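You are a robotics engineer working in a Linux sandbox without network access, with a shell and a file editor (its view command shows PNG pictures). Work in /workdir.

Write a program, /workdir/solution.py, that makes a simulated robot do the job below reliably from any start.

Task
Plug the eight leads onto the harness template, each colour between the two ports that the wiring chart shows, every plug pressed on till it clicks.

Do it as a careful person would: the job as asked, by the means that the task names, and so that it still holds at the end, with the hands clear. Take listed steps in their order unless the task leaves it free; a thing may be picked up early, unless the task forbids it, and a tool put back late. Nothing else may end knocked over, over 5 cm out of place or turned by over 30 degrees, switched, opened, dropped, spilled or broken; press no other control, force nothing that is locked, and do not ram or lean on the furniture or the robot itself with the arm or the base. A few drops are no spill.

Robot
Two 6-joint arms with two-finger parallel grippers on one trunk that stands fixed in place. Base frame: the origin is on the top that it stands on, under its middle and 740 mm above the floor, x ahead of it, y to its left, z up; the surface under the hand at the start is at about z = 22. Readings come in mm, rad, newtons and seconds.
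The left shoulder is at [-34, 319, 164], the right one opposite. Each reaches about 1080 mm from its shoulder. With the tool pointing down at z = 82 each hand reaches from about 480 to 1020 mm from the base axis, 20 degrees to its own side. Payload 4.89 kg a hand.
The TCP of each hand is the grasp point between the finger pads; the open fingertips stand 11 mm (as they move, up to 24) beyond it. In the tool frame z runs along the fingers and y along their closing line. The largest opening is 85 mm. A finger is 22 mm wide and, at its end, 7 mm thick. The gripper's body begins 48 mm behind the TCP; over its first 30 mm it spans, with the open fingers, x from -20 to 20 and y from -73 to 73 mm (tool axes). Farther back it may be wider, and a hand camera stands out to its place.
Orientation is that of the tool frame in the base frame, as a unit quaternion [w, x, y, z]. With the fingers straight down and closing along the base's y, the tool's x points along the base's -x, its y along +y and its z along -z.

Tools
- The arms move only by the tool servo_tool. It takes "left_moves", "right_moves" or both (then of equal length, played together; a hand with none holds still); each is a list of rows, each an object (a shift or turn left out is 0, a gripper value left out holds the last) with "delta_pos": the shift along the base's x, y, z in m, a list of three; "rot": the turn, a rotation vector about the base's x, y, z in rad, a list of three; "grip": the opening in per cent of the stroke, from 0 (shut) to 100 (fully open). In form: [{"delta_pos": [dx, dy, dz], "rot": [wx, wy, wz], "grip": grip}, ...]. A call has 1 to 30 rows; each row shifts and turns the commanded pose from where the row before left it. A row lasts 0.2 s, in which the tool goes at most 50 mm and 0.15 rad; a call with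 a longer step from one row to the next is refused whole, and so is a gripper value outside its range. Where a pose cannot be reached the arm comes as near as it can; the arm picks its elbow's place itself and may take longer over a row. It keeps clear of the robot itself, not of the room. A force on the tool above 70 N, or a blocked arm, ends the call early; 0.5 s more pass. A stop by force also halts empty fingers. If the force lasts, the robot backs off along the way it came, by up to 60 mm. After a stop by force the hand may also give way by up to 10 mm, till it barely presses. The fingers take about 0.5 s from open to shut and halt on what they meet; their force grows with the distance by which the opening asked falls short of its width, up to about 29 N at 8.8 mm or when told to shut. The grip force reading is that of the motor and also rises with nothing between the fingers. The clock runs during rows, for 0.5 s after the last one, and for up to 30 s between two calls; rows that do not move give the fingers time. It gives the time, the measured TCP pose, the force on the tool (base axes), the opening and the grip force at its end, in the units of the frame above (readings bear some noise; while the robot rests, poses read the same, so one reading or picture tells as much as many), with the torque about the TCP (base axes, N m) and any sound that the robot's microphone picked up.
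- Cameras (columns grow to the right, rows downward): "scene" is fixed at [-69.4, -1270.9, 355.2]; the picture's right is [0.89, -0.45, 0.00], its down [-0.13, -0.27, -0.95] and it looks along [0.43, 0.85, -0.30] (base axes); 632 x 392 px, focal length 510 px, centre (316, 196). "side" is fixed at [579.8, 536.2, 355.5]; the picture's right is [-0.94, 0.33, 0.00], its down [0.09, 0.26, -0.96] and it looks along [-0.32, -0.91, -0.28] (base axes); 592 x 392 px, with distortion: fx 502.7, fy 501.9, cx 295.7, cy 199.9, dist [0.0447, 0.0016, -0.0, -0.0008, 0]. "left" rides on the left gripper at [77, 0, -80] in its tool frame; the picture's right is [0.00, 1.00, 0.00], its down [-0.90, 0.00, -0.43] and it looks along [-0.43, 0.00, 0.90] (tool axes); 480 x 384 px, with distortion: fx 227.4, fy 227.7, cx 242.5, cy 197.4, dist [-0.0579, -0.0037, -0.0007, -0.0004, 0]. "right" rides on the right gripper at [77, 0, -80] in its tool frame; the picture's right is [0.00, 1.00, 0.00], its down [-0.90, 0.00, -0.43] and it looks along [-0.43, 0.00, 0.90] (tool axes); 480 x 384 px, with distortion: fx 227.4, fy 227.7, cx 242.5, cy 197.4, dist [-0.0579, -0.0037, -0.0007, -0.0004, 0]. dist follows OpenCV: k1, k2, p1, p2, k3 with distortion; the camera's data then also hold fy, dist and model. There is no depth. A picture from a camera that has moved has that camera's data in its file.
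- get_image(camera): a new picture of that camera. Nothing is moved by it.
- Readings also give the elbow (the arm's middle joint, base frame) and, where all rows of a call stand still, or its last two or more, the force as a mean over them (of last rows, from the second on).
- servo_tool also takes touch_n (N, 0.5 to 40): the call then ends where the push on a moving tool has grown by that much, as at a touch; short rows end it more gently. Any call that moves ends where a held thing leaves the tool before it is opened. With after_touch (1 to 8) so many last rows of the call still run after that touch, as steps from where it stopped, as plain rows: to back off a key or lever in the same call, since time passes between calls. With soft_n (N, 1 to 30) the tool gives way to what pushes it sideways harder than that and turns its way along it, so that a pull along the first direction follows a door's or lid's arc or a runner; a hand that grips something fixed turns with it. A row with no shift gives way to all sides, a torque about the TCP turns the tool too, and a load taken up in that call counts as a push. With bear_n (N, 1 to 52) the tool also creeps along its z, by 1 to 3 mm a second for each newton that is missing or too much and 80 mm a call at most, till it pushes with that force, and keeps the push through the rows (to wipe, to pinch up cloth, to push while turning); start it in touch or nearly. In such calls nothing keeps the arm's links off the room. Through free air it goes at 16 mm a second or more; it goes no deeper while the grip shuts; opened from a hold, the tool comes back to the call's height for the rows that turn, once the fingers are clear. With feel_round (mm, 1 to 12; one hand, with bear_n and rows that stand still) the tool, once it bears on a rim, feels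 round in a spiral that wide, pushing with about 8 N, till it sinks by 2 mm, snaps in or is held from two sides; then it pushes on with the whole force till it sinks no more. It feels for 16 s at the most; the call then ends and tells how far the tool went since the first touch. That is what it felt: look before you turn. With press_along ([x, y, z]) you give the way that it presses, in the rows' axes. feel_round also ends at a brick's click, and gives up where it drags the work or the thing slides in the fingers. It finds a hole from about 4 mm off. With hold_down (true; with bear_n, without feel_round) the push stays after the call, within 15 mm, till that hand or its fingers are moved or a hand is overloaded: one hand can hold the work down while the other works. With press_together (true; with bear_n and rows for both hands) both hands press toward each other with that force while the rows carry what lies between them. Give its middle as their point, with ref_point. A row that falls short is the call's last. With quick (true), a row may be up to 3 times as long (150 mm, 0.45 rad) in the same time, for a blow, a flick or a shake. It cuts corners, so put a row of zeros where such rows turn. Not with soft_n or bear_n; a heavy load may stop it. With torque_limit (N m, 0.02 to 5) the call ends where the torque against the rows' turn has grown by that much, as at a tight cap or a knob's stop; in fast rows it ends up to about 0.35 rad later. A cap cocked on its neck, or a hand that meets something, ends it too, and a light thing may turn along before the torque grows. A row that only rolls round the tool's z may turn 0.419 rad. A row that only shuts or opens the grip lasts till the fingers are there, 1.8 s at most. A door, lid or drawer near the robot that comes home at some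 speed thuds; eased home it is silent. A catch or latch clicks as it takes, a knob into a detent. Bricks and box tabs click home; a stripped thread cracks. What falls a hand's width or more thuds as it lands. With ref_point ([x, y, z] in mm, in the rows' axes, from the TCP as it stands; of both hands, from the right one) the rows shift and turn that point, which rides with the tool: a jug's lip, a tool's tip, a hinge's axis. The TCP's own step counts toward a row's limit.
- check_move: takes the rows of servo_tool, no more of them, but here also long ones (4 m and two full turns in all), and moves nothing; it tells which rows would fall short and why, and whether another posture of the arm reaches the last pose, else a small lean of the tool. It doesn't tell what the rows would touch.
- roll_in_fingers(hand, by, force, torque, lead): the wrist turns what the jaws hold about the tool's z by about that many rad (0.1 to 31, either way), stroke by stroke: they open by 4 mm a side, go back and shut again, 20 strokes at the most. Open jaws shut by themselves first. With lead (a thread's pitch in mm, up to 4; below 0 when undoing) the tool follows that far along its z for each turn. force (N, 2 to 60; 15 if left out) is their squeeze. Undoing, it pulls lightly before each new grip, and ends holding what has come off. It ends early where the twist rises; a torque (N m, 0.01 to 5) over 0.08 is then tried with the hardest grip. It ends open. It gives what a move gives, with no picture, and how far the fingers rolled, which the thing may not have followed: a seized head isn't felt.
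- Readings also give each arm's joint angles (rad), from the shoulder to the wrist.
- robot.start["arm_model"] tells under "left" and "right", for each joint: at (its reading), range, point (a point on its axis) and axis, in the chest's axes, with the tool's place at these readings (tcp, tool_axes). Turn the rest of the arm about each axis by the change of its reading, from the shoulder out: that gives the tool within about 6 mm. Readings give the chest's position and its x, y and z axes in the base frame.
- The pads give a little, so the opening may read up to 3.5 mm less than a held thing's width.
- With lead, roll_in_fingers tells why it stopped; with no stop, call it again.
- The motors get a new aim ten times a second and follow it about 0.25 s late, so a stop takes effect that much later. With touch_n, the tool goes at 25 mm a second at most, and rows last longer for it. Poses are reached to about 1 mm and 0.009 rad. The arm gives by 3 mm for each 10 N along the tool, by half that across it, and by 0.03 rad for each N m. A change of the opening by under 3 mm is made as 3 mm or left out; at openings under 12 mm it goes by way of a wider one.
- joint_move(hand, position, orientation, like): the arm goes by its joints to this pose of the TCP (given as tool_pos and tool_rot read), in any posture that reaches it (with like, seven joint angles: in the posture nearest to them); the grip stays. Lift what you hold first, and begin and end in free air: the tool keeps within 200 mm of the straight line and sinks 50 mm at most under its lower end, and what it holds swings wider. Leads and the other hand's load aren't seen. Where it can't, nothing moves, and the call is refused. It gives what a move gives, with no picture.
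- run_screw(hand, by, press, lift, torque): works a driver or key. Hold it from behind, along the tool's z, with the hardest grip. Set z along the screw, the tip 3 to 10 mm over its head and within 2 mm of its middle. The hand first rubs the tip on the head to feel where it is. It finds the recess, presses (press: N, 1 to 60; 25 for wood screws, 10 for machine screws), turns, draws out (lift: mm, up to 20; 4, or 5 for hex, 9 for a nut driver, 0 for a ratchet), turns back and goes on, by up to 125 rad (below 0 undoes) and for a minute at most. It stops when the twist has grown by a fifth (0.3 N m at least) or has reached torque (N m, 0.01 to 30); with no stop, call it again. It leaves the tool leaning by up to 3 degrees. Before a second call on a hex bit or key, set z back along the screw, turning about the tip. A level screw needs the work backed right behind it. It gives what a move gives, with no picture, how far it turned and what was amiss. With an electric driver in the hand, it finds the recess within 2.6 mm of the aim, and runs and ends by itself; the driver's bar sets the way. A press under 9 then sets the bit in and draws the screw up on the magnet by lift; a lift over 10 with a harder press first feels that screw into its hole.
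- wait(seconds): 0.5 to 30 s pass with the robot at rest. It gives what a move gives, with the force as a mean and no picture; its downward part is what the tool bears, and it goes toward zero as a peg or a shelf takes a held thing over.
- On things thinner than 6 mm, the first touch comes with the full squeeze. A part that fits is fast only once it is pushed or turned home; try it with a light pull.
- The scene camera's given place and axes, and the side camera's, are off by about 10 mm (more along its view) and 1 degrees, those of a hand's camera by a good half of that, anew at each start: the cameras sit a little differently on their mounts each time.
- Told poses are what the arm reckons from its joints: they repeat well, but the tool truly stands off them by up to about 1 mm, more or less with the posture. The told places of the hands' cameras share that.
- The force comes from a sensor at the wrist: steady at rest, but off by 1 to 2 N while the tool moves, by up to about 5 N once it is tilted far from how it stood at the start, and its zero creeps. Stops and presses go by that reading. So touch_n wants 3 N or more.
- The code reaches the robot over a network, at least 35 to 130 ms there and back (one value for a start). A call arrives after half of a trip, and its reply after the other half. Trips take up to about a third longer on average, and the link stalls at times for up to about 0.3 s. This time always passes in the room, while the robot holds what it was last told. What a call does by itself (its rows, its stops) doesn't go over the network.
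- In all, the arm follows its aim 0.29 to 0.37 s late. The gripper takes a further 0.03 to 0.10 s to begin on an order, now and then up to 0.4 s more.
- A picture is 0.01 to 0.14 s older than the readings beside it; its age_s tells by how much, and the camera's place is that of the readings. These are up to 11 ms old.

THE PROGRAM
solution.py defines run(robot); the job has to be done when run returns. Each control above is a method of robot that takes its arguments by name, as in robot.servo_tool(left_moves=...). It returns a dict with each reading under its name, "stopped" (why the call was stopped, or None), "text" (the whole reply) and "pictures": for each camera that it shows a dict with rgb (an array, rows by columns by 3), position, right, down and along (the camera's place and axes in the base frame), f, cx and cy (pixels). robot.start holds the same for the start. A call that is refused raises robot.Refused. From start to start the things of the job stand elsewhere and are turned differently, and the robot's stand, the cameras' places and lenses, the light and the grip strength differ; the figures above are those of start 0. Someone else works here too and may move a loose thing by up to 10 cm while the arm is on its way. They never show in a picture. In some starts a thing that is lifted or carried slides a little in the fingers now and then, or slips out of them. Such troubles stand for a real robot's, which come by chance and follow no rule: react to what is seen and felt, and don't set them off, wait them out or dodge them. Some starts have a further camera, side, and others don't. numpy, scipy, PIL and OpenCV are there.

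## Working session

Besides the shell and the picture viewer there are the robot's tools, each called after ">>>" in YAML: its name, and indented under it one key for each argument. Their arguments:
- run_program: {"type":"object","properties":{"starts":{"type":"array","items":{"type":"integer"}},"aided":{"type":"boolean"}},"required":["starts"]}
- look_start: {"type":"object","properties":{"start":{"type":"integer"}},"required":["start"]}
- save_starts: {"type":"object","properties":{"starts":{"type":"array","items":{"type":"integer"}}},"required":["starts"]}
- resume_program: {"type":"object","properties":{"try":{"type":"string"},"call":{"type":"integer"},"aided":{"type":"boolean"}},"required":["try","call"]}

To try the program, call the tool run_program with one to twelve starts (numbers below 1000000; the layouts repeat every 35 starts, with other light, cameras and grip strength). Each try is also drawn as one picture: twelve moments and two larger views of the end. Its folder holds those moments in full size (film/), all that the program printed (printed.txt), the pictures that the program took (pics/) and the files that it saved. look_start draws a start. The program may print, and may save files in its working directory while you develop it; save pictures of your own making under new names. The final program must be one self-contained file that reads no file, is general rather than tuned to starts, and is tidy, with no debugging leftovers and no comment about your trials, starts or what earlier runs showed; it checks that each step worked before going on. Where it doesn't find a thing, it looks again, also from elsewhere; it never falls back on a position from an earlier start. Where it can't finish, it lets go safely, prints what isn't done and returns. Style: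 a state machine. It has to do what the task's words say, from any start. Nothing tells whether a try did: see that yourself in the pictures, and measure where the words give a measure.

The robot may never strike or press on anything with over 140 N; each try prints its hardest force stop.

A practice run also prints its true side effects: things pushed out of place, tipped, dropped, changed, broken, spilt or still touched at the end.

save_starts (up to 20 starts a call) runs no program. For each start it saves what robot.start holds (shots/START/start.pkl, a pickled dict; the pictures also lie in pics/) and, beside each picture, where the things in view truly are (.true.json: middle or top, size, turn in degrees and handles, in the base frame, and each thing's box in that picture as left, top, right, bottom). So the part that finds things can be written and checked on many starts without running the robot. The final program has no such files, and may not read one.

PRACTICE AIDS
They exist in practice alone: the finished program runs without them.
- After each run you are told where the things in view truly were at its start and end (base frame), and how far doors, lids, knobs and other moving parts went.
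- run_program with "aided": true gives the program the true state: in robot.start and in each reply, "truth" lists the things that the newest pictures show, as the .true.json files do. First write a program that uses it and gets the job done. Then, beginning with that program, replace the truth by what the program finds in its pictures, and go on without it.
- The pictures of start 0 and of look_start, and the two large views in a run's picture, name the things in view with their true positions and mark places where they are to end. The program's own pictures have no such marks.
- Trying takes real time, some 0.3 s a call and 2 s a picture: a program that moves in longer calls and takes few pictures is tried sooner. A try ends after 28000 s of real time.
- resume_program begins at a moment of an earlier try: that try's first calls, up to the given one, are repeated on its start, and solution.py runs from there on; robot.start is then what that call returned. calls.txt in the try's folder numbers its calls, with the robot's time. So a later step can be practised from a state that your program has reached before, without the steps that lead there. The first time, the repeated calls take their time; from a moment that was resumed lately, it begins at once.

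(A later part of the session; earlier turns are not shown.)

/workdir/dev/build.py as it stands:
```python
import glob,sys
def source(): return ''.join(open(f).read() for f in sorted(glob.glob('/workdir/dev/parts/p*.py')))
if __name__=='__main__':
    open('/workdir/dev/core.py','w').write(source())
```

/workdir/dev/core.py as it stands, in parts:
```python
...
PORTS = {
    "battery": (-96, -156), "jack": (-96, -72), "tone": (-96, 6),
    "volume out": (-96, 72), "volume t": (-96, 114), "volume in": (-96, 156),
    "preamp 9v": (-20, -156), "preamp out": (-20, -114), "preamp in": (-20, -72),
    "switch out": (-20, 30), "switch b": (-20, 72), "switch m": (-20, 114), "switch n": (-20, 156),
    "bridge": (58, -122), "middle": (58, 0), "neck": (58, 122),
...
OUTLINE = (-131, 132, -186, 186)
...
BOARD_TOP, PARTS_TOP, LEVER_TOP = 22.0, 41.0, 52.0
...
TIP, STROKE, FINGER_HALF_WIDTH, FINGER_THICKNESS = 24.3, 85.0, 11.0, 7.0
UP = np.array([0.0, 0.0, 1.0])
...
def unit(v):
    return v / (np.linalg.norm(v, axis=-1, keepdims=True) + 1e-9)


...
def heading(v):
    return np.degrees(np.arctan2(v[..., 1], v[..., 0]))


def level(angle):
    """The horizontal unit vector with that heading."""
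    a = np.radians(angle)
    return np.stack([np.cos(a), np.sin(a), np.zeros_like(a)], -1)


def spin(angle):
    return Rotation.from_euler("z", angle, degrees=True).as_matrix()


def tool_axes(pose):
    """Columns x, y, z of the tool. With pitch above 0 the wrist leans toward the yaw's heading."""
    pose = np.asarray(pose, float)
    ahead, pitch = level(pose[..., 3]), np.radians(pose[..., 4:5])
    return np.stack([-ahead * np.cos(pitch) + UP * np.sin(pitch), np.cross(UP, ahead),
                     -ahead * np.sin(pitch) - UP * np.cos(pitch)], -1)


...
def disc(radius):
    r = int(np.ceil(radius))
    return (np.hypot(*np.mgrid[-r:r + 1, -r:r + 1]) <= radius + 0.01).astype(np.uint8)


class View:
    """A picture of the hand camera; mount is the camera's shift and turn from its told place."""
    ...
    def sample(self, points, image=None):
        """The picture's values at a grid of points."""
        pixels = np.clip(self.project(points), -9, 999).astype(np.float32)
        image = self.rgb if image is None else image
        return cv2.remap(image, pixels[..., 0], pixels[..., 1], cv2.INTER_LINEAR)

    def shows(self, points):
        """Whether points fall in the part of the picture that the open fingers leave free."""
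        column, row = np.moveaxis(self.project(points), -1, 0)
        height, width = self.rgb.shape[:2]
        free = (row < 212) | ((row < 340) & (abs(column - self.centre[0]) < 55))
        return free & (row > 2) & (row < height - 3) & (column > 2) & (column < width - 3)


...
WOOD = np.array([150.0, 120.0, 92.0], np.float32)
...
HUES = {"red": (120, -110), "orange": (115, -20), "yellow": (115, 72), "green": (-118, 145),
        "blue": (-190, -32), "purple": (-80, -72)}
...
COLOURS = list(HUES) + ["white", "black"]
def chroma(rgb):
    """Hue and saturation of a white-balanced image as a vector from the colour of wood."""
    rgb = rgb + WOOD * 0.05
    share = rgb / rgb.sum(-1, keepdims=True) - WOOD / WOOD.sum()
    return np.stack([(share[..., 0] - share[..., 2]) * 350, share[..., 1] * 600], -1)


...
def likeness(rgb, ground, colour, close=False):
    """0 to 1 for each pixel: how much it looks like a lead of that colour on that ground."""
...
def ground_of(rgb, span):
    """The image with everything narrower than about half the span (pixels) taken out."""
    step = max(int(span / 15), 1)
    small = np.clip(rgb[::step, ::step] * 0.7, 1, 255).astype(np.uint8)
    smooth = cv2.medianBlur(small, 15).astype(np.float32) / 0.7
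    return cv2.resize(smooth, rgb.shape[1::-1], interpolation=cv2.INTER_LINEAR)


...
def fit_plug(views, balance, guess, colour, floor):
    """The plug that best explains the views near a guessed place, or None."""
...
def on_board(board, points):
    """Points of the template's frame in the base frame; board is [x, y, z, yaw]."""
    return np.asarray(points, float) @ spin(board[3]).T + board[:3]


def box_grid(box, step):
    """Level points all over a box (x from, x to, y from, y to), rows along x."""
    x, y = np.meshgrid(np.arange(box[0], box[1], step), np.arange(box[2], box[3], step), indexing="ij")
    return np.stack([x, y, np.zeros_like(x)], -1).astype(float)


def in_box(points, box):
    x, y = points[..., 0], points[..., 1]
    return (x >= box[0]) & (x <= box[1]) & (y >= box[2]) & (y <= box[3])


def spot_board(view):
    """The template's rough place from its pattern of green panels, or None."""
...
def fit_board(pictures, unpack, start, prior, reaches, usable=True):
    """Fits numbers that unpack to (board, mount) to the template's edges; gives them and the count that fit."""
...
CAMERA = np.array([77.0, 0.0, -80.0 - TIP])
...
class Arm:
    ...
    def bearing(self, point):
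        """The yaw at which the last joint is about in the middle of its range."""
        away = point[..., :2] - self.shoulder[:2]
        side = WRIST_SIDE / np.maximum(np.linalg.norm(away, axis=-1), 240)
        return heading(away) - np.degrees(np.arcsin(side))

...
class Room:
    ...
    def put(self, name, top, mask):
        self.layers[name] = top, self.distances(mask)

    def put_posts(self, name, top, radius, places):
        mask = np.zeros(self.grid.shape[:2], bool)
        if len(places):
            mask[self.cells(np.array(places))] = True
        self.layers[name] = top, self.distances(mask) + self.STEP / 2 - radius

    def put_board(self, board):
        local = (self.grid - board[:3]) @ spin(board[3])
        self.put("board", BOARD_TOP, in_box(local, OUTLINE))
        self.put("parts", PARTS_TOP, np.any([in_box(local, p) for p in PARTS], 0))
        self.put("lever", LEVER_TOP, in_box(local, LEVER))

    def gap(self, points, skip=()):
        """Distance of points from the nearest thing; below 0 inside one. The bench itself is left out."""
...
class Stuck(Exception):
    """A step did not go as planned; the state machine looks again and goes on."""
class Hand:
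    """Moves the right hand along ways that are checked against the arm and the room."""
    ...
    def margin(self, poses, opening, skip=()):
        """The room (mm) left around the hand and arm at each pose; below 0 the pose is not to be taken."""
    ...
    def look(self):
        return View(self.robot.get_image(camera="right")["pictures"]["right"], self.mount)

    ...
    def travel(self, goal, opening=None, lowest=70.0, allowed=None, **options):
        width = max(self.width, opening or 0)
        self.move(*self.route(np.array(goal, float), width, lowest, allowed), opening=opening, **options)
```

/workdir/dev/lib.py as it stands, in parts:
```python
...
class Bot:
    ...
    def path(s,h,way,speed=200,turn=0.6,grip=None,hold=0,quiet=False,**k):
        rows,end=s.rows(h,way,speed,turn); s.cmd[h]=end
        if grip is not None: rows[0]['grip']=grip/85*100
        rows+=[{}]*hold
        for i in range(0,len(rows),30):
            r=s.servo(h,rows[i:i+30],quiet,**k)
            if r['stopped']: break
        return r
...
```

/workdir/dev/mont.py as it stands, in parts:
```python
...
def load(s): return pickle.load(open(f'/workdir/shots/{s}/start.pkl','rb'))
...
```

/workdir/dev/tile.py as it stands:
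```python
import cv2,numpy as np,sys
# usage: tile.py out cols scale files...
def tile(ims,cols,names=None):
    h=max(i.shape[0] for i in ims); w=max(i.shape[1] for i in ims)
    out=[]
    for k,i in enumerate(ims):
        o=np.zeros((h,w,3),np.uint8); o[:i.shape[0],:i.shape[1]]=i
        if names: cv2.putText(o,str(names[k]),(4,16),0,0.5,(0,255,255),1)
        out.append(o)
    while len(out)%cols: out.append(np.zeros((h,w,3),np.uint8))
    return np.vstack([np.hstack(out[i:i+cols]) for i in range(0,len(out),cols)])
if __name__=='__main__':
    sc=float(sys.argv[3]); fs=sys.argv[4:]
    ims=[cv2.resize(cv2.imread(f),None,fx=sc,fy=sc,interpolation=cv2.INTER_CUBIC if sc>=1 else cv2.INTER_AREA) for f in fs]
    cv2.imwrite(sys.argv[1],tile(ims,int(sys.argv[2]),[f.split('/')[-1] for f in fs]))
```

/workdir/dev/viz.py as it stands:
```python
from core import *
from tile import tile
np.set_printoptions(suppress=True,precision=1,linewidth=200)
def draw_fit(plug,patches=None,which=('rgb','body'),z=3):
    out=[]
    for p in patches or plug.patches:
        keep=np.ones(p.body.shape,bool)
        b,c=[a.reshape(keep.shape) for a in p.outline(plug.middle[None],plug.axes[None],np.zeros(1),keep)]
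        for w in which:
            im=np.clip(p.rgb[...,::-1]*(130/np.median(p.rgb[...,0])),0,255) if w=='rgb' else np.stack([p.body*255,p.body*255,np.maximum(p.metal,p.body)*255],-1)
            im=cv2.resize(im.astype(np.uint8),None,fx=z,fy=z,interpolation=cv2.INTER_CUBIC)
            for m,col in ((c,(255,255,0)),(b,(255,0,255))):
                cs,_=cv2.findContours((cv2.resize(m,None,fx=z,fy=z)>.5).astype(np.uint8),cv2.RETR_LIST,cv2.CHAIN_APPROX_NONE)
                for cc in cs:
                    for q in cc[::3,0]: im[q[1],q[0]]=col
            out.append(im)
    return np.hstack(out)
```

View /workdir/dev/a.png

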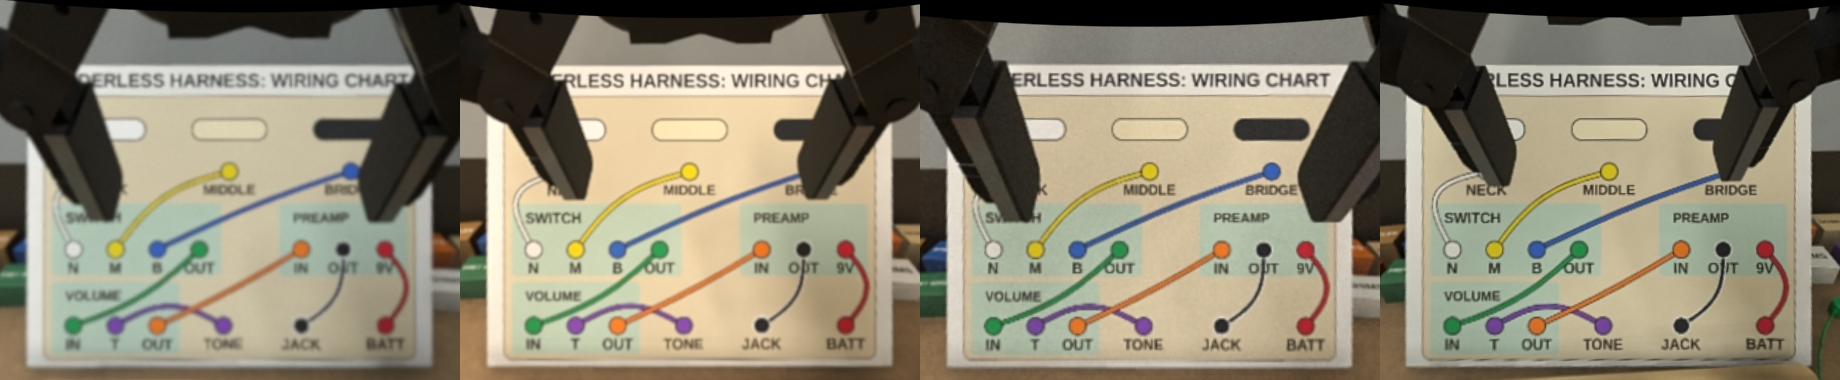

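```bash
cd /workdir/dev/parts; cat >> p3_board.py <<'E'

# ---------------------------------------------------------------- the chart in pictures

# The chart leans on a stand and draws the ports as the template has them. Its place is [x, y, yaw] of its foot.
CHART_SLOPE, CHART_MIDDLE, CHART_STRETCH, CHART_HALF_WIDTH, CHART_LENGTH = 60.0, 142.5, 1.04, 204.0, 308.0


def chart_axes(yaw):
    """Up the chart's face, across it, and out of it."""
    ahead, slope = level(np.asarray(yaw, float)), np.radians(CHART_SLOPE)
    return (ahead * np.cos(slope) + UP * np.sin(slope), np.cross(UP, ahead),
            UP * np.cos(slope) - ahead * np.sin(slope))


def chart_dots(charts):
    up, across, _ = (a[:, None] for a in chart_axes(charts[:, 2]))
    ports = np.array(list(PORTS.values()), float)
    return (charts * [1, 1, 0])[:, None] + (ports[:, :1] + CHART_MIDDLE) * up + ports[:, 1:] * CHART_STRETCH * across


def read_chart(views, balance, near):
    """The chart's place and the two ports of each colour, or None if they cannot be read for sure."""
    images = [cv2.GaussianBlur(v.rgb * balance, (0, 0), 1.0) for v in views]
    marks = []
    for rgb in images:
        ink = np.max([likeness(rgb, rgb, c) for c in HUES], 0).astype(np.float32)
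        marks.append(cv2.GaussianBlur(cv2.morphologyEx(ink, cv2.MORPH_OPEN, disc(3.5)), (0, 0), 2.5))
    chart = np.array(near, float)
    for step, count in ((np.array([5, 5, 2.0]), 16), (np.array([1, 1, 0.4]), 6)):
        charts = chart + np.mgrid[(slice(-count, count + 1),) * 3].reshape(3, -1).T * step
        dots = chart_dots(charts).reshape(-1, len(PORTS) * (2 * count + 1), 3)
        score = sum(v.sample(dots, mark) * v.shows(dots) for v, mark in zip(views, marks))
        chart = charts[score.reshape(len(charts), -1).sum(1).argmax()]
    dots = chart_dots(chart[None])
    seen = np.array([v.shows(dots)[0] for v in views])
    if not seen.any(0).all():
        return None
    tones = np.array([v.sample(dots, rgb)[0] for v, rgb in zip(views, images)])
    tones = (tones * seen[..., None]).sum(0) / seen.sum(0)[:, None]
    paper = np.tile(np.percentile(tones.max(1), 75) * WOOD / WOOD[0], (len(tones), 1))
    fits = np.array([likeness(tones, paper, c) for c in COLOURS for _ in range(2)])
    slots, ports = linear_sum_assignment(-fits)
    if fits[slots, ports].min() < 0.3:
        return None
    names = np.array(list(PORTS))[ports].reshape(-1, 2)
    return chart, {colour: tuple(map(str, pair)) for colour, pair in zip(COLOURS, names)}


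def chart_solid(chart):
    """The chart with its stand as (outward normal, offset) of bounding planes."""
    up, across, out = chart_axes(chart[2])
    foot, ahead = chart * [1, 1, 0], level(chart[2])
    return [(out, out @ foot), (across, across @ foot + CHART_HALF_WIDTH), (-across, CHART_HALF_WIDTH - across @ foot),
            (UP, up[2] * CHART_LENGTH), (-ahead, -ahead @ foot)]

E
cat > p5_look.py <<'E'

# ---------------------------------------------------------------- looking about

class Eyes:
    """Finds the template, the chart and the plugs, and keeps the room's maps up to date."""

    def __init__(self, hand):
        self.hand, self.room = hand, hand.room
        self.board = self.chart = self.wiring = None
        self.balance = np.ones(3, np.float32)
        shape = self.room.grid.shape[:2]
        self.bench, self.bare = np.zeros(shape, bool), np.zeros(shape, bool)
        self.cords = {colour: np.zeros(shape, bool) for colour in COLOURS}
        self.loose = {colour: [] for colour in COLOURS}

    def look_from(self, pose, lowest=70.0):
        self.hand.travel(pose, opening=STROKE, lowest=lowest, rest=1)
        return self.hand.look()

    def vantage(self, target, eyes, spread=25.0):
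        """The pose, quickest to reach, that puts the camera at one of these places with the target in view."""
        hand, eyes = self.hand, np.atleast_2d(eyes)
        turns = np.array(list(itertools.product(np.r_[hand.pose[3], hand.arm.bearing(target) + np.arange(-150, 151, 25)],
                                                (-25, -12, 0, 12, 25, 38, 50))))
        poses = np.hstack([np.repeat(eyes, len(turns), 0), np.tile(turns, (len(eyes), 1))])
        axes = tool_axes(poses)
        x, y, z = np.einsum("ni,nij->jn", target - poses[:, :3], axes)
        depth, high = 0.9 * z - 0.43 * x, 0.9 * x + 0.43 * z
        poses[:, :3] -= axes @ CAMERA
        poses = poses[(high - spread > -0.05 * depth) & (high + spread < 0.75 * depth)
                      & (abs(y) + spread < 0.95 * depth) & (poses[:, 2] > 30)]
        effort = np.linalg.norm(poses[:, :3] - hand.pose[:3], axis=1) + 5 * np.hypot(*(poses - hand.pose)[:, 3:].T)
        effort += 0.8 * abs(poses[:, 3] - hand.arm.bearing(target)) + 2 * abs(poses[:, 4] - 15)
        clear = hand.margin(poses, STROKE) > 12 if len(poses) else np.zeros(0, bool)
        return poses[clear][effort[clear].argmin()] if clear.any() else None

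    def find_board(self):
        """Finds the template, and from several views of it how the camera sits on the hand."""
        hand = self.hand
        for x, y in ((380, -390), (380, -200), (380, -600), (480, -390), (330, -390)):
            rough = spot_board(self.look_from([x, y, 250, 0, 10], lowest=250))
            if rough is not None:
                break
        else:
            raise Stuck("the template is not in sight")
        self.room.put_board(rough)
        self.room.planes = [chart_solid(np.r_[on_board(rough, [OUTLINE[1] + 5, 0, 0])[:2], rough[3]])]
        pictures = []
        for x, y, z, yaw, pitch in ((45, 0, 125, 0, 12), (10, -40, 85, 80, 5), (30, 0, 70, 0, 38), (10, 60, 85, -95, 5),
                                    (20, 40, 110, -150, -10)):
            pose = np.r_[on_board(rough, [x, y, z]), yaw + rough[3], pitch]
            if hand.margin(pose, STROKE)[0] > 8:
                pictures.append(self.look_from(pose).picture)
        x, count = fit_board(pictures, lambda x: (x[:4], x[4:]), np.r_[rough, np.zeros(6)],
                             lambda x: np.r_[x[4:7] / 20, (x[2] - BOARD_TOP) * 0.5], (12, 9, 7, 5, 3, 2, 1.5))
        if count < 300:
            raise Stuck("the template's edges do not fit")
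        self.board, hand.mount = x[:4], x[4:]
        self.room.put_board(self.board)
        around = box_grid((-200, 100, -260, 260), 4.0)
        outside = ~in_box(around, np.array(OUTLINE) * 1.15)
        around = on_board(self.board, around) * [1, 1, 0]
        views = [View(p, hand.mount) for p in pictures]
        tone = np.median(np.vstack([v.sample(around)[outside & v.shows(around)] for v in views]), 0)
        self.balance = (WOOD / tone).astype(np.float32)

    def find_wiring(self):
        near = np.r_[on_board(self.board, [OUTLINE[1] + 40, 0, 0])[:2], self.board[3]]
        middle, views = chart_dots(near[None])[0].mean(0) + UP * 25, []
        for back, side in ((150, 0), (120, 70), (120, -70), (220, 0)):
            pose = self.vantage(middle, middle + spin(self.board[3]) @ [-back, side, 290], spread=85)
            if pose is not None:
                views.append(self.look_from(pose))
                reading = read_chart(views, self.balance, near)
                if reading:
                    self.chart, self.wiring = reading
                    self.room.planes = [chart_solid(self.chart)]
                    return
        raise Stuck("the chart cannot be read")

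    def hidden(self, view, points):
        """Whether the template or the chart stands between the camera and points beside the template."""
        rise = (view.eye - points) / (view.eye[2] - points[..., 2:])
        covered = np.zeros(points.shape[:-1], bool)
        for name in ("board", "parts"):
            top, layer = self.room.layers[name]
            covered |= (layer[self.room.cells(points + rise * (top - points[..., 2:]))] < 1) & (points[..., 2] < top)
        return covered

    def scan(self, views):
        """Takes in from these views where the bench is bare, and where cords and loose plugs lie."""
        room, sightings = self.room, []
        flat = room.grid + UP * 2
        nearest = np.full(self.bench.shape, np.inf)
        for view in views:
            rgb = cv2.GaussianBlur(view.rgb * self.balance, (0, 0), 0.6)
            ground = ground_of(rgb, 60 * 227 / view.eye[2])
            away = np.linalg.norm((flat - view.eye)[..., :2], axis=-1) / view.eye[2]
            seen = view.shows(flat) & (away < 1.15) & ~self.hidden(view, flat)
            tint, shade = chroma(rgb), rgb[..., 0] / ground[..., 0]
            wood = (abs(tint[..., 0] + 4) < 25) & (abs(tint[..., 1]) < 11) & (shade > 0.74) & (shade < 1.3)
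            wood &= rgb[..., 0] > 0.35 * np.percentile(rgb[:200, :, 0], 70)
            wood = (view.sample(flat, wood.astype(np.float32)) > 0.6) & seen
            best = seen & (away < nearest)
            nearest[best] = away[best]
            self.bench |= wood
            self.bare[best] = wood[best]
            for colour in COLOURS:
                like = likeness(rgb, ground, colour).astype(np.float32)
                self.cords[colour][best] = view.sample(flat, like)[best] > 0.25
                sightings += [(colour, *s) for s in self.blobs(view, like, wood)]
        for colour in COLOURS:
            kept = [p for p in self.loose[colour] if nearest[room.cells(p)] > 0.8]
            for _, place, _ in sorted((s for s in sightings if s[0] == colour), key=lambda s: s[2]):
                if all(np.linalg.norm((place - p)[:2]) > 15 for p in kept):
                    kept.append(place)
            self.loose[colour] = kept

    def blobs(self, view, like, wood):
        """(place, doubt) of each plug-sized blob that has bench around it."""
        room, found = self.room, []
        grid = room.grid + UP * 11
        mask = (view.sample(grid, like) > 0.5) & view.shows(grid)
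        mask = cv2.morphologyEx(mask.astype(np.uint8), cv2.MORPH_OPEN, disc(3))
        count, _, stats, centres = cv2.connectedComponentsWithStats(mask)
        for stat, centre in zip(stats[1:], centres[1:]):
            place = grid[0, 0] + np.r_[centre[::-1], 0] * room.STEP
            away = np.linalg.norm((place - view.eye)[:2]) / view.eye[2]
            ring = place + level(np.arange(0, 360, 10.0)) * 22
            cells = room.cells(ring)
            around = wood[cells].sum() / max((room.layers["board"][1][cells] > 8).sum(), 12)
            if (100 < stat[cv2.CC_STAT_AREA] * room.STEP ** 2 < 600 and stat[2:4].max() * room.STEP < 36 and away < 1.1
                    and around > 0.45 and view.shows(place + (ring - place) * 0.6).all()
                    and room.gap(place[None] + UP * 4, skip=set(room.layers) - {"board"})[0] > 2):
                found.append((place, away + 1 - around))
        return found

    def survey(self):
        """Looks over the bench all round the template."""
        views = []
        for x, y in ((170, 315), (30, 315), (-110, 315), (10, 0), (-110, -315), (30, -315), (170, -335)):
            spot = on_board(self.board, [x, y, 0]) * [1, 1, 0]
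            poses = [np.r_[spot + [dx, 0, 150], 0, pitch] for dx, pitch in ((0, 15), (30, 25), (60, 35))]
            views += [self.look_from(p, lowest=150) for p in poses if self.hand.margin(p, STROKE)[0] > 10][:1]
        self.scan(views)
        room = self.room
        near_board = room.layers["board"][1] < 30
        clutter = cv2.morphologyEx((~self.bench & ~near_board).astype(np.uint8), cv2.MORPH_OPEN, disc(11))
        room.put("clutter", 50.0, clutter > 0)

    def examine(self, colour, place, floor=0.0):
        """Looks at a plug from three sides and gives how it lies, or None if there is none."""
        views, first = [], heading(self.hand.pose[:3] - place)
        for third in range(3):
            eyes = np.array([place + r * (level(first + 120.0 * third + a) * np.sin(t) + UP * np.cos(t))
                             for a in (0, -25, 25) for t in np.radians((36, 27)) for r in (150, 185)])
            ground = place * [1, 1, 0] + UP * (floor + 3)
            open_view = [self.room.gap(ground + unit(e - ground) * np.arange(8, 140, 6.0)[:, None], ("loose",)).min() > 6
                         for e in eyes]
            for choice in (eyes[open_view], place + (eyes - place) * [0.25, 0.25, 1.15]):
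                pose = self.vantage(place, choice) if len(choice) else None
                if pose is not None:
                    views.append(self.look_from(pose, lowest=min(pose[2], self.hand.pose[2])))
                    break
        return fit_plug(views, self.balance, place, colour, floor)

E
cd ..; python - <<'E'
s=open('parts/p5_look.py').read()
s=s.replace("views += [self.look_from(p, lowest=150) for p in poses if self.hand.margin(p, STROKE)[0] > 10][:1]","views += [self.look_from(p, lowest=150) for p in [p for p in poses if self.hand.margin(p, STROKE)[0] > 10][:1]]")
open('parts/p5_look.py','w').write(s)
E
python build.py; cat > harness.py <<'E'
import pickle,time,sys,traceback,numpy as np
np.set_printoptions(suppress=True,precision=1,linewidth=220)
class Proxy:
    def __init__(s,robot):
        s._r=robot; s.start=robot.start; s.Refused=robot.Refused; s.n=0; s.log=[]; s.truth=robot.start.get('truth'); s.clock=0; s.f=open('trace.txt','w'); s.last=robot.start
    def __getattr__(s,name):
        def call(**k):
            s.n+=1; r=getattr(s._r,name)(**k); s.clock=r.get('clock',s.clock)
            if name=='get_image':
                s.truth=r.get('truth'); d=r['pictures'][k['camera']]; d['call']=s.n; d['cam']=k['camera']
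                s.log.append(('pic',s.n,{a:b for a,b in d.items() if a!='rgb'},s.truth,{a:b for a,b in s.last.items() if a.startswith('right')}))
                print(s.n,'pic',file=s.f,flush=True)
            elif 'right_tool_pos' in r:
                s.last=r
                extra=[l for l in r['text'].split('\n') if not l.startswith(('left','right','chest','clock'))]
                print(s.n,r['clock'],len(k.get('right_moves',[])),{a:b for a,b in k.items() if 'moves' not in a} or '',r['right_tool_pos'],'F',r.get('right_mean force',r['right_contact_force']),'M',r['right_moment'],'op',r['right_opening'],r['right_grasp_force'],r['stopped'] or '',extra or '',file=s.f,flush=True)
            return r
        return call
    def note(s,*a,show=False):
        t=' '.join(str(round(float(x),2)) if isinstance(x,(float,np.floating)) else str(x) for x in a)
        print('#',t,file=s.f,flush=True)
        if show: print(t,flush=True)
    def keep(s,tag,obj): s.log.append((tag,s.n,obj))
    def plugs(s,c): return [t for t in s.truth or [] if t['name']==c+' plug']
    def save(s): pickle.dump(s.log,open('log.pkl','wb'))
def guarded(fn):
    def run(robot):
        R=Proxy(robot); t0=time.time(); c0=time.process_time()
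        try: fn(R)
        except Exception: 
            t=traceback.format_exc(); print(t[-700:]); print(t,file=R.f,flush=True)
        R.note('real',round(time.time()-t0),'cpu',round(time.process_time()-c0),'sim',R.clock); R.save()
    return run
def loadlog(run):
    import cv2
    L=pickle.load(open(run+'/log.pkl','rb'))
    class Pics(dict):
        def __missing__(s,n):
            e=[e for e in L if e[0]=='pic' and e[1]==n][0]; d=dict(e[2]); d['rgb']=cv2.imread(f"{run}/pics/{n:03d}_{d['cam']}.png")[:,:,::-1].copy(); d['truth']=e[3]; d['state']=e[4]; s[n]=d; return d
    return L,Pics()
def park(R):
    d=(np.array([400,400,380])-R.start['left_tool_pos'])/1000; n=int(np.linalg.norm(d)/.048)+1
    return R.servo_tool(left_moves=[{'delta_pos':list(d/n)}]*n)
E
cat > ../solution.py <<'E'
import os; os.environ['OMP_NUM_THREADS']=os.environ['OPENBLAS_NUM_THREADS']='1'
import sys; sys.path.insert(0,'/workdir/dev')
from core import *
from harness import *
@guarded
def run(R):
    park(R); H=Hand(R); E=Eyes(H)
    E.find_board(); R.note('board',E.board,H.mount[:3],show=True); R.keep('cal',(E.board,H.mount,E.balance))
    E.find_wiring(); R.note(E.chart,E.wiring)
    E.survey(); R.keep('survey',(E.bench,E.bare,E.loose,H.room.layers['clutter'][1]<0,E.chart))
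    R.note({c:len(v) for c,v in E.loose.items()},show=True)
    ps=[(c,p) for c in COLOURS for p in E.loose[c]]
    H.room.put_posts('loose',21,11,[p for c,p in ps])
    while ps:
        i=int(np.argmin([np.linalg.norm(p-H.pose[:3]) for c,p in ps])); c,p=ps.pop(i)
        try: f=E.examine(c,p)
        except Stuck as e: R.note('stuck',c,p,e,show=True); continue
        R.keep('exam',(c,p,[e[1] for e in R.log if e[0]=='pic'][-3:]))
        R.note(c,p,*((f.middle,f.tilt,f.match) if f else ('none',)))
E
```

```text
(no output)
```

>>> run_program:
  starts: [0,4,12,16,3,6]
  aided: true

```text
start 0: the program ran to its end; ended at 179 s after 179 calls; force stops 0; side effects: none; picture: runs/012_start0/film.png
truly, at the start (base frame, mm): white lead middle [261.0, -113.0, 6.0]; white plug middle [176.0, -98.0, 10.0], turned 16.0 degrees; white plug middle [315.0, -176.0, 10.0], turned 96.0 degrees; yellow lead middle [265.0, -769.0, 5.0]; yellow plug middle [169.0, -780.0, 10.0], turned 44.0 degrees; yellow plug middle [362.0, -776.0, 8.0], turned -143.0 degrees; blue lead middle [318.0, -614.0, 5.0]; blue plug middle [177.0, -652.0, 10.0], turned 41.0 degrees; blue plug middle [426.0, -640.0, 7.0], turned 32.0 degrees; green lead middle [288.0, -701.0, 5.0]; green plug middle [177.0, -754.0, 10.0], turned 48.0 degrees; green plug middle [410.0, -705.0, 10.0], turned 156.0 degrees; purple lead middle [337.0, 58.0, 6.0]; purple plug middle [250.0, 38.0, 10.0], turned 53.0 degrees; purple plug middle [409.0, 9.0, 10.0], turned 107.0 degrees; orange lead middle [453.0, -645.0, 5.0]
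truly, at the end (base frame, mm): white lead middle [261.0, -113.0, 6.0]; white plug middle [176.0, -98.0, 10.0], turned 16.0 degrees; white plug middle [315.0, -176.0, 10.0], turned 96.0 degrees; yellow lead middle [265.0, -769.0, 5.0]; yellow plug middle [169.0, -780.0, 10.0], turned 44.0 degrees; yellow plug middle [362.0, -776.0, 8.0], turned -143.0 degrees; blue lead middle [318.0, -614.0, 5.0]; blue plug middle [177.0, -652.0, 10.0], turned 41.0 degrees; blue plug middle [426.0, -640.0, 7.0], turned 32.0 degrees; green lead middle [288.0, -701.0, 5.0]; green plug middle [177.0, -754.0, 10.0], turned 48.0 degrees; green plug middle [410.0, -705.0, 10.0], turned 156.0 degrees; purple lead middle [337.0, 58.0, 6.0]; purple plug middle [250.0, 38.0, 10.0], turned 53.0 degrees; purple plug middle [409.0, 9.0, 10.0], turned 107.0 degrees; orange lead middle [453.0, -645.0, 5.0]
board [ 370.8 -383.4   22.4    0.1] [ 4.1  1.7 -1.3]
{'red': 2, 'orange': 2, 'yellow': 2, 'green': 2, 'blue': 4, 'purple': 2, 'white': 6, 'black': 4}

start 4: the program ran to its end; ended at 30 s after 21 calls; force stops 0; side effects: none; picture: runs/012_start4/film.png
truly, at the start (base frame, mm): white lead middle [329.0, -119.0, 6.0]; white plug middle [261.0, -170.0, 10.0], turned 67.0 degrees; white plug middle [414.0, -124.0, 10.0], turned 147.0 degrees; yellow lead middle [215.0, -734.0, 5.0]; yellow plug middle [116.0, -788.0, 10.0], turned 51.0 degrees; yellow plug middle [328.0, -729.0, 10.0], turned 161.0 degrees; blue lead middle [246.0, -574.0, 4.0]; blue plug middle [100.0, -537.0, 10.0], turned 20.0 degrees; blue plug middle [383.0, -607.0, 7.0], turned -113.0 degrees; green lead middle [418.0, -588.0, 5.0]; green plug middle [296.0, -578.0, 10.0], turned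 18.0 degrees; green plug middle [522.0, -651.0, 10.0], turned 126.0 degrees; purple lead middle [380.0, 29.0, 6.0]; purple plug middle [291.0, 32.0, 10.0], turned 36.0 degrees; purple plug middle [435.0, -41.0, 10.0], turned 90.0 degrees; orange lead middle [308.0, -647.0, 5.0]
truly, at the end (base frame, mm): white lead middle [329.0, -119.0, 6.0]; white plug middle [261.0, -170.0, 10.0], turned 67.0 degrees; white plug middle [414.0, -124.0, 10.0], turned 147.0 degrees; yellow lead middle [215.0, -734.0, 5.0]; yellow plug middle [116.0, -788.0, 10.0], turned 51.0 degrees; yellow plug middle [328.0, -729.0, 10.0], turned 161.0 degrees; blue lead middle [246.0, -574.0, 4.0]; blue plug middle [100.0, -537.0, 10.0], turned 20.0 degrees; blue plug middle [383.0, -607.0, 7.0], turned -113.0 degrees; green lead middle [418.0, -588.0, 5.0]; green plug middle [296.0, -578.0, 10.0], turned 18.0 degrees; green plug middle [522.0, -651.0, 10.0], turned 126.0 degrees; purple lead middle [380.0, 29.0, 6.0]; purple plug middle [291.0, 32.0, 10.0], turned 36.0 degrees; purple plug middle [435.0, -41.0, 10.0], turned 90.0 degrees; orange lead middle [308.0, -647.0, 5.0]
board [ 319.4 -385.9   23.     0.1] [ 1.5 -3.1 -3.6]
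Traceback (most recent call last):
  File "/workdir/dev/harness.py", line 29, in run
    try: fn(R)
         ~~^^^
  File "solution.py", line 9, in run
    E.find_wiring(); R.note(E.chart,E.wiring)
    ~~~~~~~~~~~~~^^
  File "/workdir/dev/core.py", line 836, in find_wiring
    raise Stuck("the chart cannot be read")
core.Stuck: the chart cannot be read

start 12: the program ran to its end; ended at 168 s after 161 calls; force stops 0; side effects: none; picture: runs/012_start12/film.png
truly, at the start (base frame, mm): white lead middle [217.0, -178.0, 6.0]; white plug middle [145.0, -223.0, 10.0], turned 63.0 degrees; white plug middle [301.0, -188.0, 10.0], turned 143.0 degrees; yellow lead middle [437.0, -756.0, 5.0]; yellow plug middle [325.0, -746.0, 10.0], turned 17.0 degrees; yellow plug middle [533.0, -814.0, 10.0], turned 127.0 degrees; blue lead middle [348.0, -621.0, 21.0]; blue plug middle [479.0, -589.0, 7.0], turned -152.0 degrees; blue plug middle [265.0, -593.0, 7.0], turned 56.0 degrees; green lead middle [351.0, -727.0, 5.0]; green plug middle [230.0, -746.0, 10.0], turned 31.0 degrees; green plug middle [467.0, -766.0, 10.0], turned 139.0 degrees; purple lead middle [392.0, -71.0, 6.0]; purple plug middle [310.0, -106.0, 10.0], turned 61.0 degrees; purple plug middle [471.0, -110.0, 10.0], turned 115.0 degrees; orange lead middle [276.0, -648.0, 5.0]
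truly, at the end (base frame, mm): white lead middle [217.0, -178.0, 6.0]; white plug middle [145.0, -223.0, 10.0], turned 63.0 degrees; white plug middle [301.0, -188.0, 10.0], turned 143.0 degrees; yellow lead middle [437.0, -756.0, 5.0]; yellow plug middle [325.0, -746.0, 10.0], turned 17.0 degrees; yellow plug middle [533.0, -814.0, 10.0], turned 127.0 degrees; blue lead middle [348.0, -621.0, 21.0]; blue plug middle [479.0, -589.0, 7.0], turned -152.0 degrees; blue plug middle [265.0, -593.0, 7.0], turned 56.0 degrees; green lead middle [351.0, -727.0, 5.0]; green plug middle [230.0, -746.0, 10.0], turned 31.0 degrees; green plug middle [467.0, -766.0, 10.0], turned 139.0 degrees; purple lead middle [392.0, -71.0, 6.0]; purple plug middle [310.0, -106.0, 10.0], turned 61.0 degrees; purple plug middle [471.0, -110.0, 10.0], turned 115.0 degrees; orange lead middle [276.0, -648.0, 5.0]
board [ 365.5 -390.4   22.7   -0.3] [-2.9  1.1  2.9]
{'red': 2, 'orange': 2, 'yellow': 2, 'green': 2, 'blue': 2, 'purple': 2, 'white': 6, 'black': 3}

start 16: the program ran to its end; ended at 188 s after 161 calls; force stops 0; side effects: none; picture: runs/012_start16/film.png
truly, at the start (base frame, mm): white lead middle [380.0, -49.0, 6.0]; white plug middle [296.0, -59.0, 10.0], turned 38.0 degrees; white plug middle [453.0, -93.0, 10.0], turned 118.0 degrees; yellow lead middle [362.0, -728.0, 3.0]; yellow plug middle [296.0, -755.0, 9.0], turned -134.0 degrees; yellow plug middle [432.0, -703.0, 10.0], turned 32.0 degrees; blue lead middle [435.0, -579.0, 4.0]; blue plug middle [289.0, -585.0, 10.0], turned 25.0 degrees; blue plug middle [567.0, -641.0, 10.0], turned 131.0 degrees; green lead middle [302.0, -737.0, 11.0]; green plug middle [176.0, -738.0, 10.0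], turned 13.0 degrees; green plug middle [388.0, -742.0, 8.0], turned -4.0 degrees; purple lead middle [417.0, 58.0, 6.0]; purple plug middle [331.0, 35.0, 10.0], turned 54.0 degrees; purple plug middle [490.0, 10.0, 10.0], turned 108.0 degrees; orange lead middle [375.0, -672.0, 5.0]
truly, at the end (base frame, mm): white lead middle [380.0, -49.0, 6.0]; white plug middle [296.0, -59.0, 10.0], turned 38.0 degrees; white plug middle [453.0, -93.0, 10.0], turned 118.0 degrees; yellow lead middle [362.0, -728.0, 3.0]; yellow plug middle [296.0, -755.0, 9.0], turned -134.0 degrees; yellow plug middle [432.0, -703.0, 10.0], turned 32.0 degrees; blue lead middle [435.0, -579.0, 4.0]; blue plug middle [289.0, -585.0, 10.0], turned 25.0 degrees; blue plug middle [567.0, -641.0, 10.0], turned 131.0 degrees; green lead middle [302.0, -737.0, 11.0]; green plug middle [176.0, -738.0, 10.0], turned 13.0 degrees; green plug middle [388.0, -742.0, 8.0], turned -4.0 degrees; purple lead middle [417.0, 58.0, 6.0]; purple plug middle [331.0, 35.0, 10.0], turned 54.0 degrees; purple plug middle [490.0, 10.0, 10.0], turned 108.0 degrees; orange lead middle [375.0, -672.0, 5.0]
board [ 371.4 -384.2   22.4   -0. ] [-4.   2.5 -5.2]
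{'red': 2, 'orange': 2, 'yellow': 2, 'green': 2, 'blue': 2, 'purple': 2, 'white': 5, 'black': 4}

start 3: the program ran to its end; ended at 29 s after 21 calls; force stops 0; side effects: none; picture: runs/012_start3/film.png
truly, at the start (base frame, mm): white lead middle [231.0, -96.0, 7.0]; white plug middle [171.0, -156.0, 10.0], turned 76.0 degrees; white plug middle [316.0, -87.0, 10.0], turned 155.0 degrees; yellow lead middle [275.0, -753.0, 9.0]; yellow plug middle [191.0, -810.0, 10.0], turned 80.0 degrees; yellow plug middle [338.0, -760.0, 8.0], turned -18.0 degrees; blue lead middle [257.0, -615.0, 4.0]; blue plug middle [123.0, -673.0, 10.0], turned 47.0 degrees; blue plug middle [403.0, -625.0, 10.0], turned 153.0 degrees; green lead middle [440.0, -647.0, 5.0]; green plug middle [325.0, -688.0, 10.0], turned 42.0 degrees; green plug middle [562.0, -663.0, 10.0], turned 150.0 degrees; purple lead middle [241.0, -88.0, 6.0]; purple plug middle [153.0, -87.0, 10.0], turned 38.0 degrees; purple plug middle [298.0, -156.0, 10.0], turned 92.0 degrees; orange lead middle [379.0, -705.0, 5.0]
truly, at the end (base frame, mm): white lead middle [231.0, -96.0, 7.0]; white plug middle [171.0, -156.0, 10.0], turned 76.0 degrees; white plug middle [316.0, -87.0, 10.0], turned 155.0 degrees; yellow lead middle [275.0, -753.0, 9.0]; yellow plug middle [191.0, -810.0, 10.0], turned 80.0 degrees; yellow plug middle [338.0, -760.0, 8.0], turned -18.0 degrees; blue lead middle [257.0, -615.0, 4.0]; blue plug middle [123.0, -673.0, 10.0], turned 47.0 degrees; blue plug middle [403.0, -625.0, 10.0], turned 153.0 degrees; green lead middle [440.0, -647.0, 5.0]; green plug middle [325.0, -688.0, 10.0], turned 42.0 degrees; green plug middle [562.0, -663.0, 10.0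], turned 150.0 degrees; purple lead middle [241.0, -88.0, 6.0]; purple plug middle [153.0, -87.0, 10.0], turned 38.0 degrees; purple plug middle [298.0, -156.0, 10.0], turned 92.0 degrees; orange lead middle [379.0, -705.0, 5.0]
board [ 371.9 -384.8   22.3   -0.3] [ 1.3 -2.8 -4. ]
Traceback (most recent call last):
  File "/workdir/dev/harness.py", line 29, in run
    try: fn(R)
         ~~^^^
  File "solution.py", line 9, in run
    E.find_wiring(); R.note(E.chart,E.wiring)
    ~~~~~~~~~~~~~^^
  File "/workdir/dev/core.py", line 836, in find_wiring
    raise Stuck("the chart cannot be read")
core.Stuck: the chart cannot be read

start 6: the program ran to its end; ended at 31 s after 21 calls; force stops 0; side effects: none; picture: runs/012_start6/film.png
truly, at the start (base frame, mm): white lead middle [208.0, -166.0, 6.0]; white plug middle [143.0, -220.0, 10.0], turned 70.0 degrees; white plug middle [293.0, -165.0, 10.0], turned 150.0 degrees; yellow lead middle [283.0, -786.0, 6.0]; yellow plug middle [169.0, -782.0, 10.0], turned 24.0 degrees; yellow plug middle [365.0, -790.0, 8.0], turned -31.0 degrees; blue lead middle [324.0, -554.0, 4.0]; blue plug middle [179.0, -570.0, 10.0], turned 30.0 degrees; blue plug middle [460.0, -607.0, 10.0], turned 136.0 degrees; green lead middle [227.0, -690.0, 5.0]; green plug middle [116.0, -743.0, 10.0], turned 51.0 degrees; green plug middle [346.0, -683.0, 10.0], turned 159.0 degrees; purple lead middle [404.0, 9.0, 7.0]; purple plug middle [317.0, 24.0, 10.0], turned 29.0 degrees; purple plug middle [450.0, -67.0, 10.0], turned 82.0 degrees; orange lead middle [277.0, -651.0, 5.0]
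truly, at the end (base frame, mm): white lead middle [208.0, -166.0, 6.0]; white plug middle [143.0, -220.0, 10.0], turned 70.0 degrees; white plug middle [293.0, -165.0, 10.0], turned 150.0 degrees; yellow lead middle [283.0, -786.0, 6.0]; yellow plug middle [169.0, -782.0, 10.0], turned 24.0 degrees; yellow plug middle [365.0, -790.0, 8.0], turned -31.0 degrees; blue lead middle [324.0, -554.0, 4.0]; blue plug middle [179.0, -570.0, 10.0], turned 30.0 degrees; blue plug middle [460.0, -607.0, 10.0], turned 136.0 degrees; green lead middle [227.0, -690.0, 5.0]; green plug middle [116.0, -743.0, 10.0], turned 51.0 degrees; green plug middle [346.0, -683.0, 10.0], turned 159.0 degrees; purple lead middle [404.0, 9.0, 7.0]; purple plug middle [317.0, 24.0, 10.0], turned 29.0 degrees; purple plug middle [450.0, -67.0, 10.0], turned 82.0 degrees; orange lead middle [277.0, -651.0, 5.0]
board [ 372.2 -385.4   22.8   -0.1] [-1.5 -0.5 -0.5]
Traceback (most recent call last):
  File "/workdir/dev/harness.py", line 29, in run
    try: fn(R)
         ~~^^^
  File "solution.py", line 9, in run
    E.find_wiring(); R.note(E.chart,E.wiring)
    ~~~~~~~~~~~~~^^
  File "/workdir/dev/core.py", line 836, in find_wiring
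    raise Stuck("the chart cannot be read")
core.Stuck: the chart cannot be read
```

```bash
cd /workdir/dev; wc -l parts/*; head -24 ../runs/012_start12/trace.txt | cut -c1-110; python - <<'E'
from viz import *
from harness import loadlog
ims=[];nm=[]
for s,sel in((12,slice(0,6)),(4,slice(4,10))):
    L,P=loadlog(f'../runs/012_start{s}')
    for n in [e[1] for e in L if e[0]=='pic'][sel]: ims.append(cv2.resize(P[n]['rgb'][...,::-1],None,fx=.66,fy=.66,interpolation=cv2.INTER_AREA)); nm.append(f'{s}:{n}')
cv2.imwrite('a.png',tile(ims,6,nm))
E
```

```text
  144 parts/p1_base.py
  234 parts/p2_colour.py
  146 parts/p3_board.py
  233 parts/p4_arm.py
  166 parts/p5_look.py
  923 total
1 2.6 0  [428.9, -470.9, 260.3] F [-0.1, 0.2, 0.1] M [-0.04, 0.0, -0.01] op 85.1 0.0  
2 4.3 5  [383.8, -389.6, 274.4] F [0.6, 1.0, 0.2] M [-0.15, 0.08, 0.02] op 85.1 0.1  
3 pic
4 6.1 4  [413.8, -392.6, 171.2] F [1.1, 0.1, 0.5] M [-0.03, 0.16, 0.0] op 85.1 0.1  
5 pic
6 9.3 12  [373.9, -430.4, 131.5] F [0.3, 0.6, 0.7] M [-0.09, 0.06, -0.01] op 85.1 0.0  
7 pic
8 12.4 12  [408.9, -392.8, 110.9] F [1.5, -0.3, 1.2] M [0.02, 0.11, 0.0] op 85.1 0.0  
9 pic
10 15.9 14  [374.3, -334.2, 131.0] F [0.1, 1.1, -0.7] M [-0.15, 0.02, 0.02] op 85.1 0.0  
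11 pic
12 18.5 9  [388.4, -350.4, 156.4] F [1.0, 0.4, 0.5] M [-0.09, 0.13, -0.02] op 85.1 0.1  
13 pic
# board [ 365.5 -390.4   22.7   -0.3] [-2.9  1.1  2.9]
14 20.8 6  [416.3, -406.9, 304.7] F [-1.9, 1.3, -0.1] M [-0.17, -0.25, -0.15] op 85.1 0.1  
15 pic
16 22.3 3  [430.7, -352.3, 314.6] F [-1.2, 0.7, -0.4] M [-0.08, -0.19, -0.04] op 85.1 0.1  
17 pic
18 24.4 5  [458.7, -485.8, 303.8] F [-2.0, 1.9, -1.5] M [-0.15, -0.28, -0.15] op 85.1 0.0  
19 pic
20 26.6 5  [363.7, -389.0, 298.3] F [-3.8, 1.8, -0.9] M [-0.12, -0.48, -0.35] op 85.1 0.0  
21 pic
# [ 531.5 -372.4    0.9] {'red': ('preamp 9v', 'battery'), 'orange': ('volume out', 'preamp in'), 'yellow': ('
22 31.8 19  [544.1, -76.2, 173.6] F [0.7, 0.7, 0.6] M [-0.12, 0.07, 0.03] op 85.1 0.3  [ WARN:0@0.542] global loadsave.cpp:275 findDecoder imread_('../runs/012_start12/pics/005_right.png'): can't open/read file: check file path/integrity
Traceback (most recent call last):
  File "<stdin>", line 6, in <module>
  File "/workdir/dev/harness.py", line 39, in __missing__
    e=[e for e in L if e[0]=='pic' and e[1]==n][0]; d=dict(e[2]); d['rgb']=cv2.imread(f"{run}/pics/{n:03d}_{d['cam']}.png")[:,:,::-1].copy(); d['truth']=e[3]; d['state']=e[4]; s[n]=d; return d
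                                                                           ~~~~~~~~~~~~~~~~~~~~~~~~~~~~~~~~~~~~~~~~~~~~~~~~^^^^^^^^^^
TypeError: 'NoneType' object is not subscriptable
```

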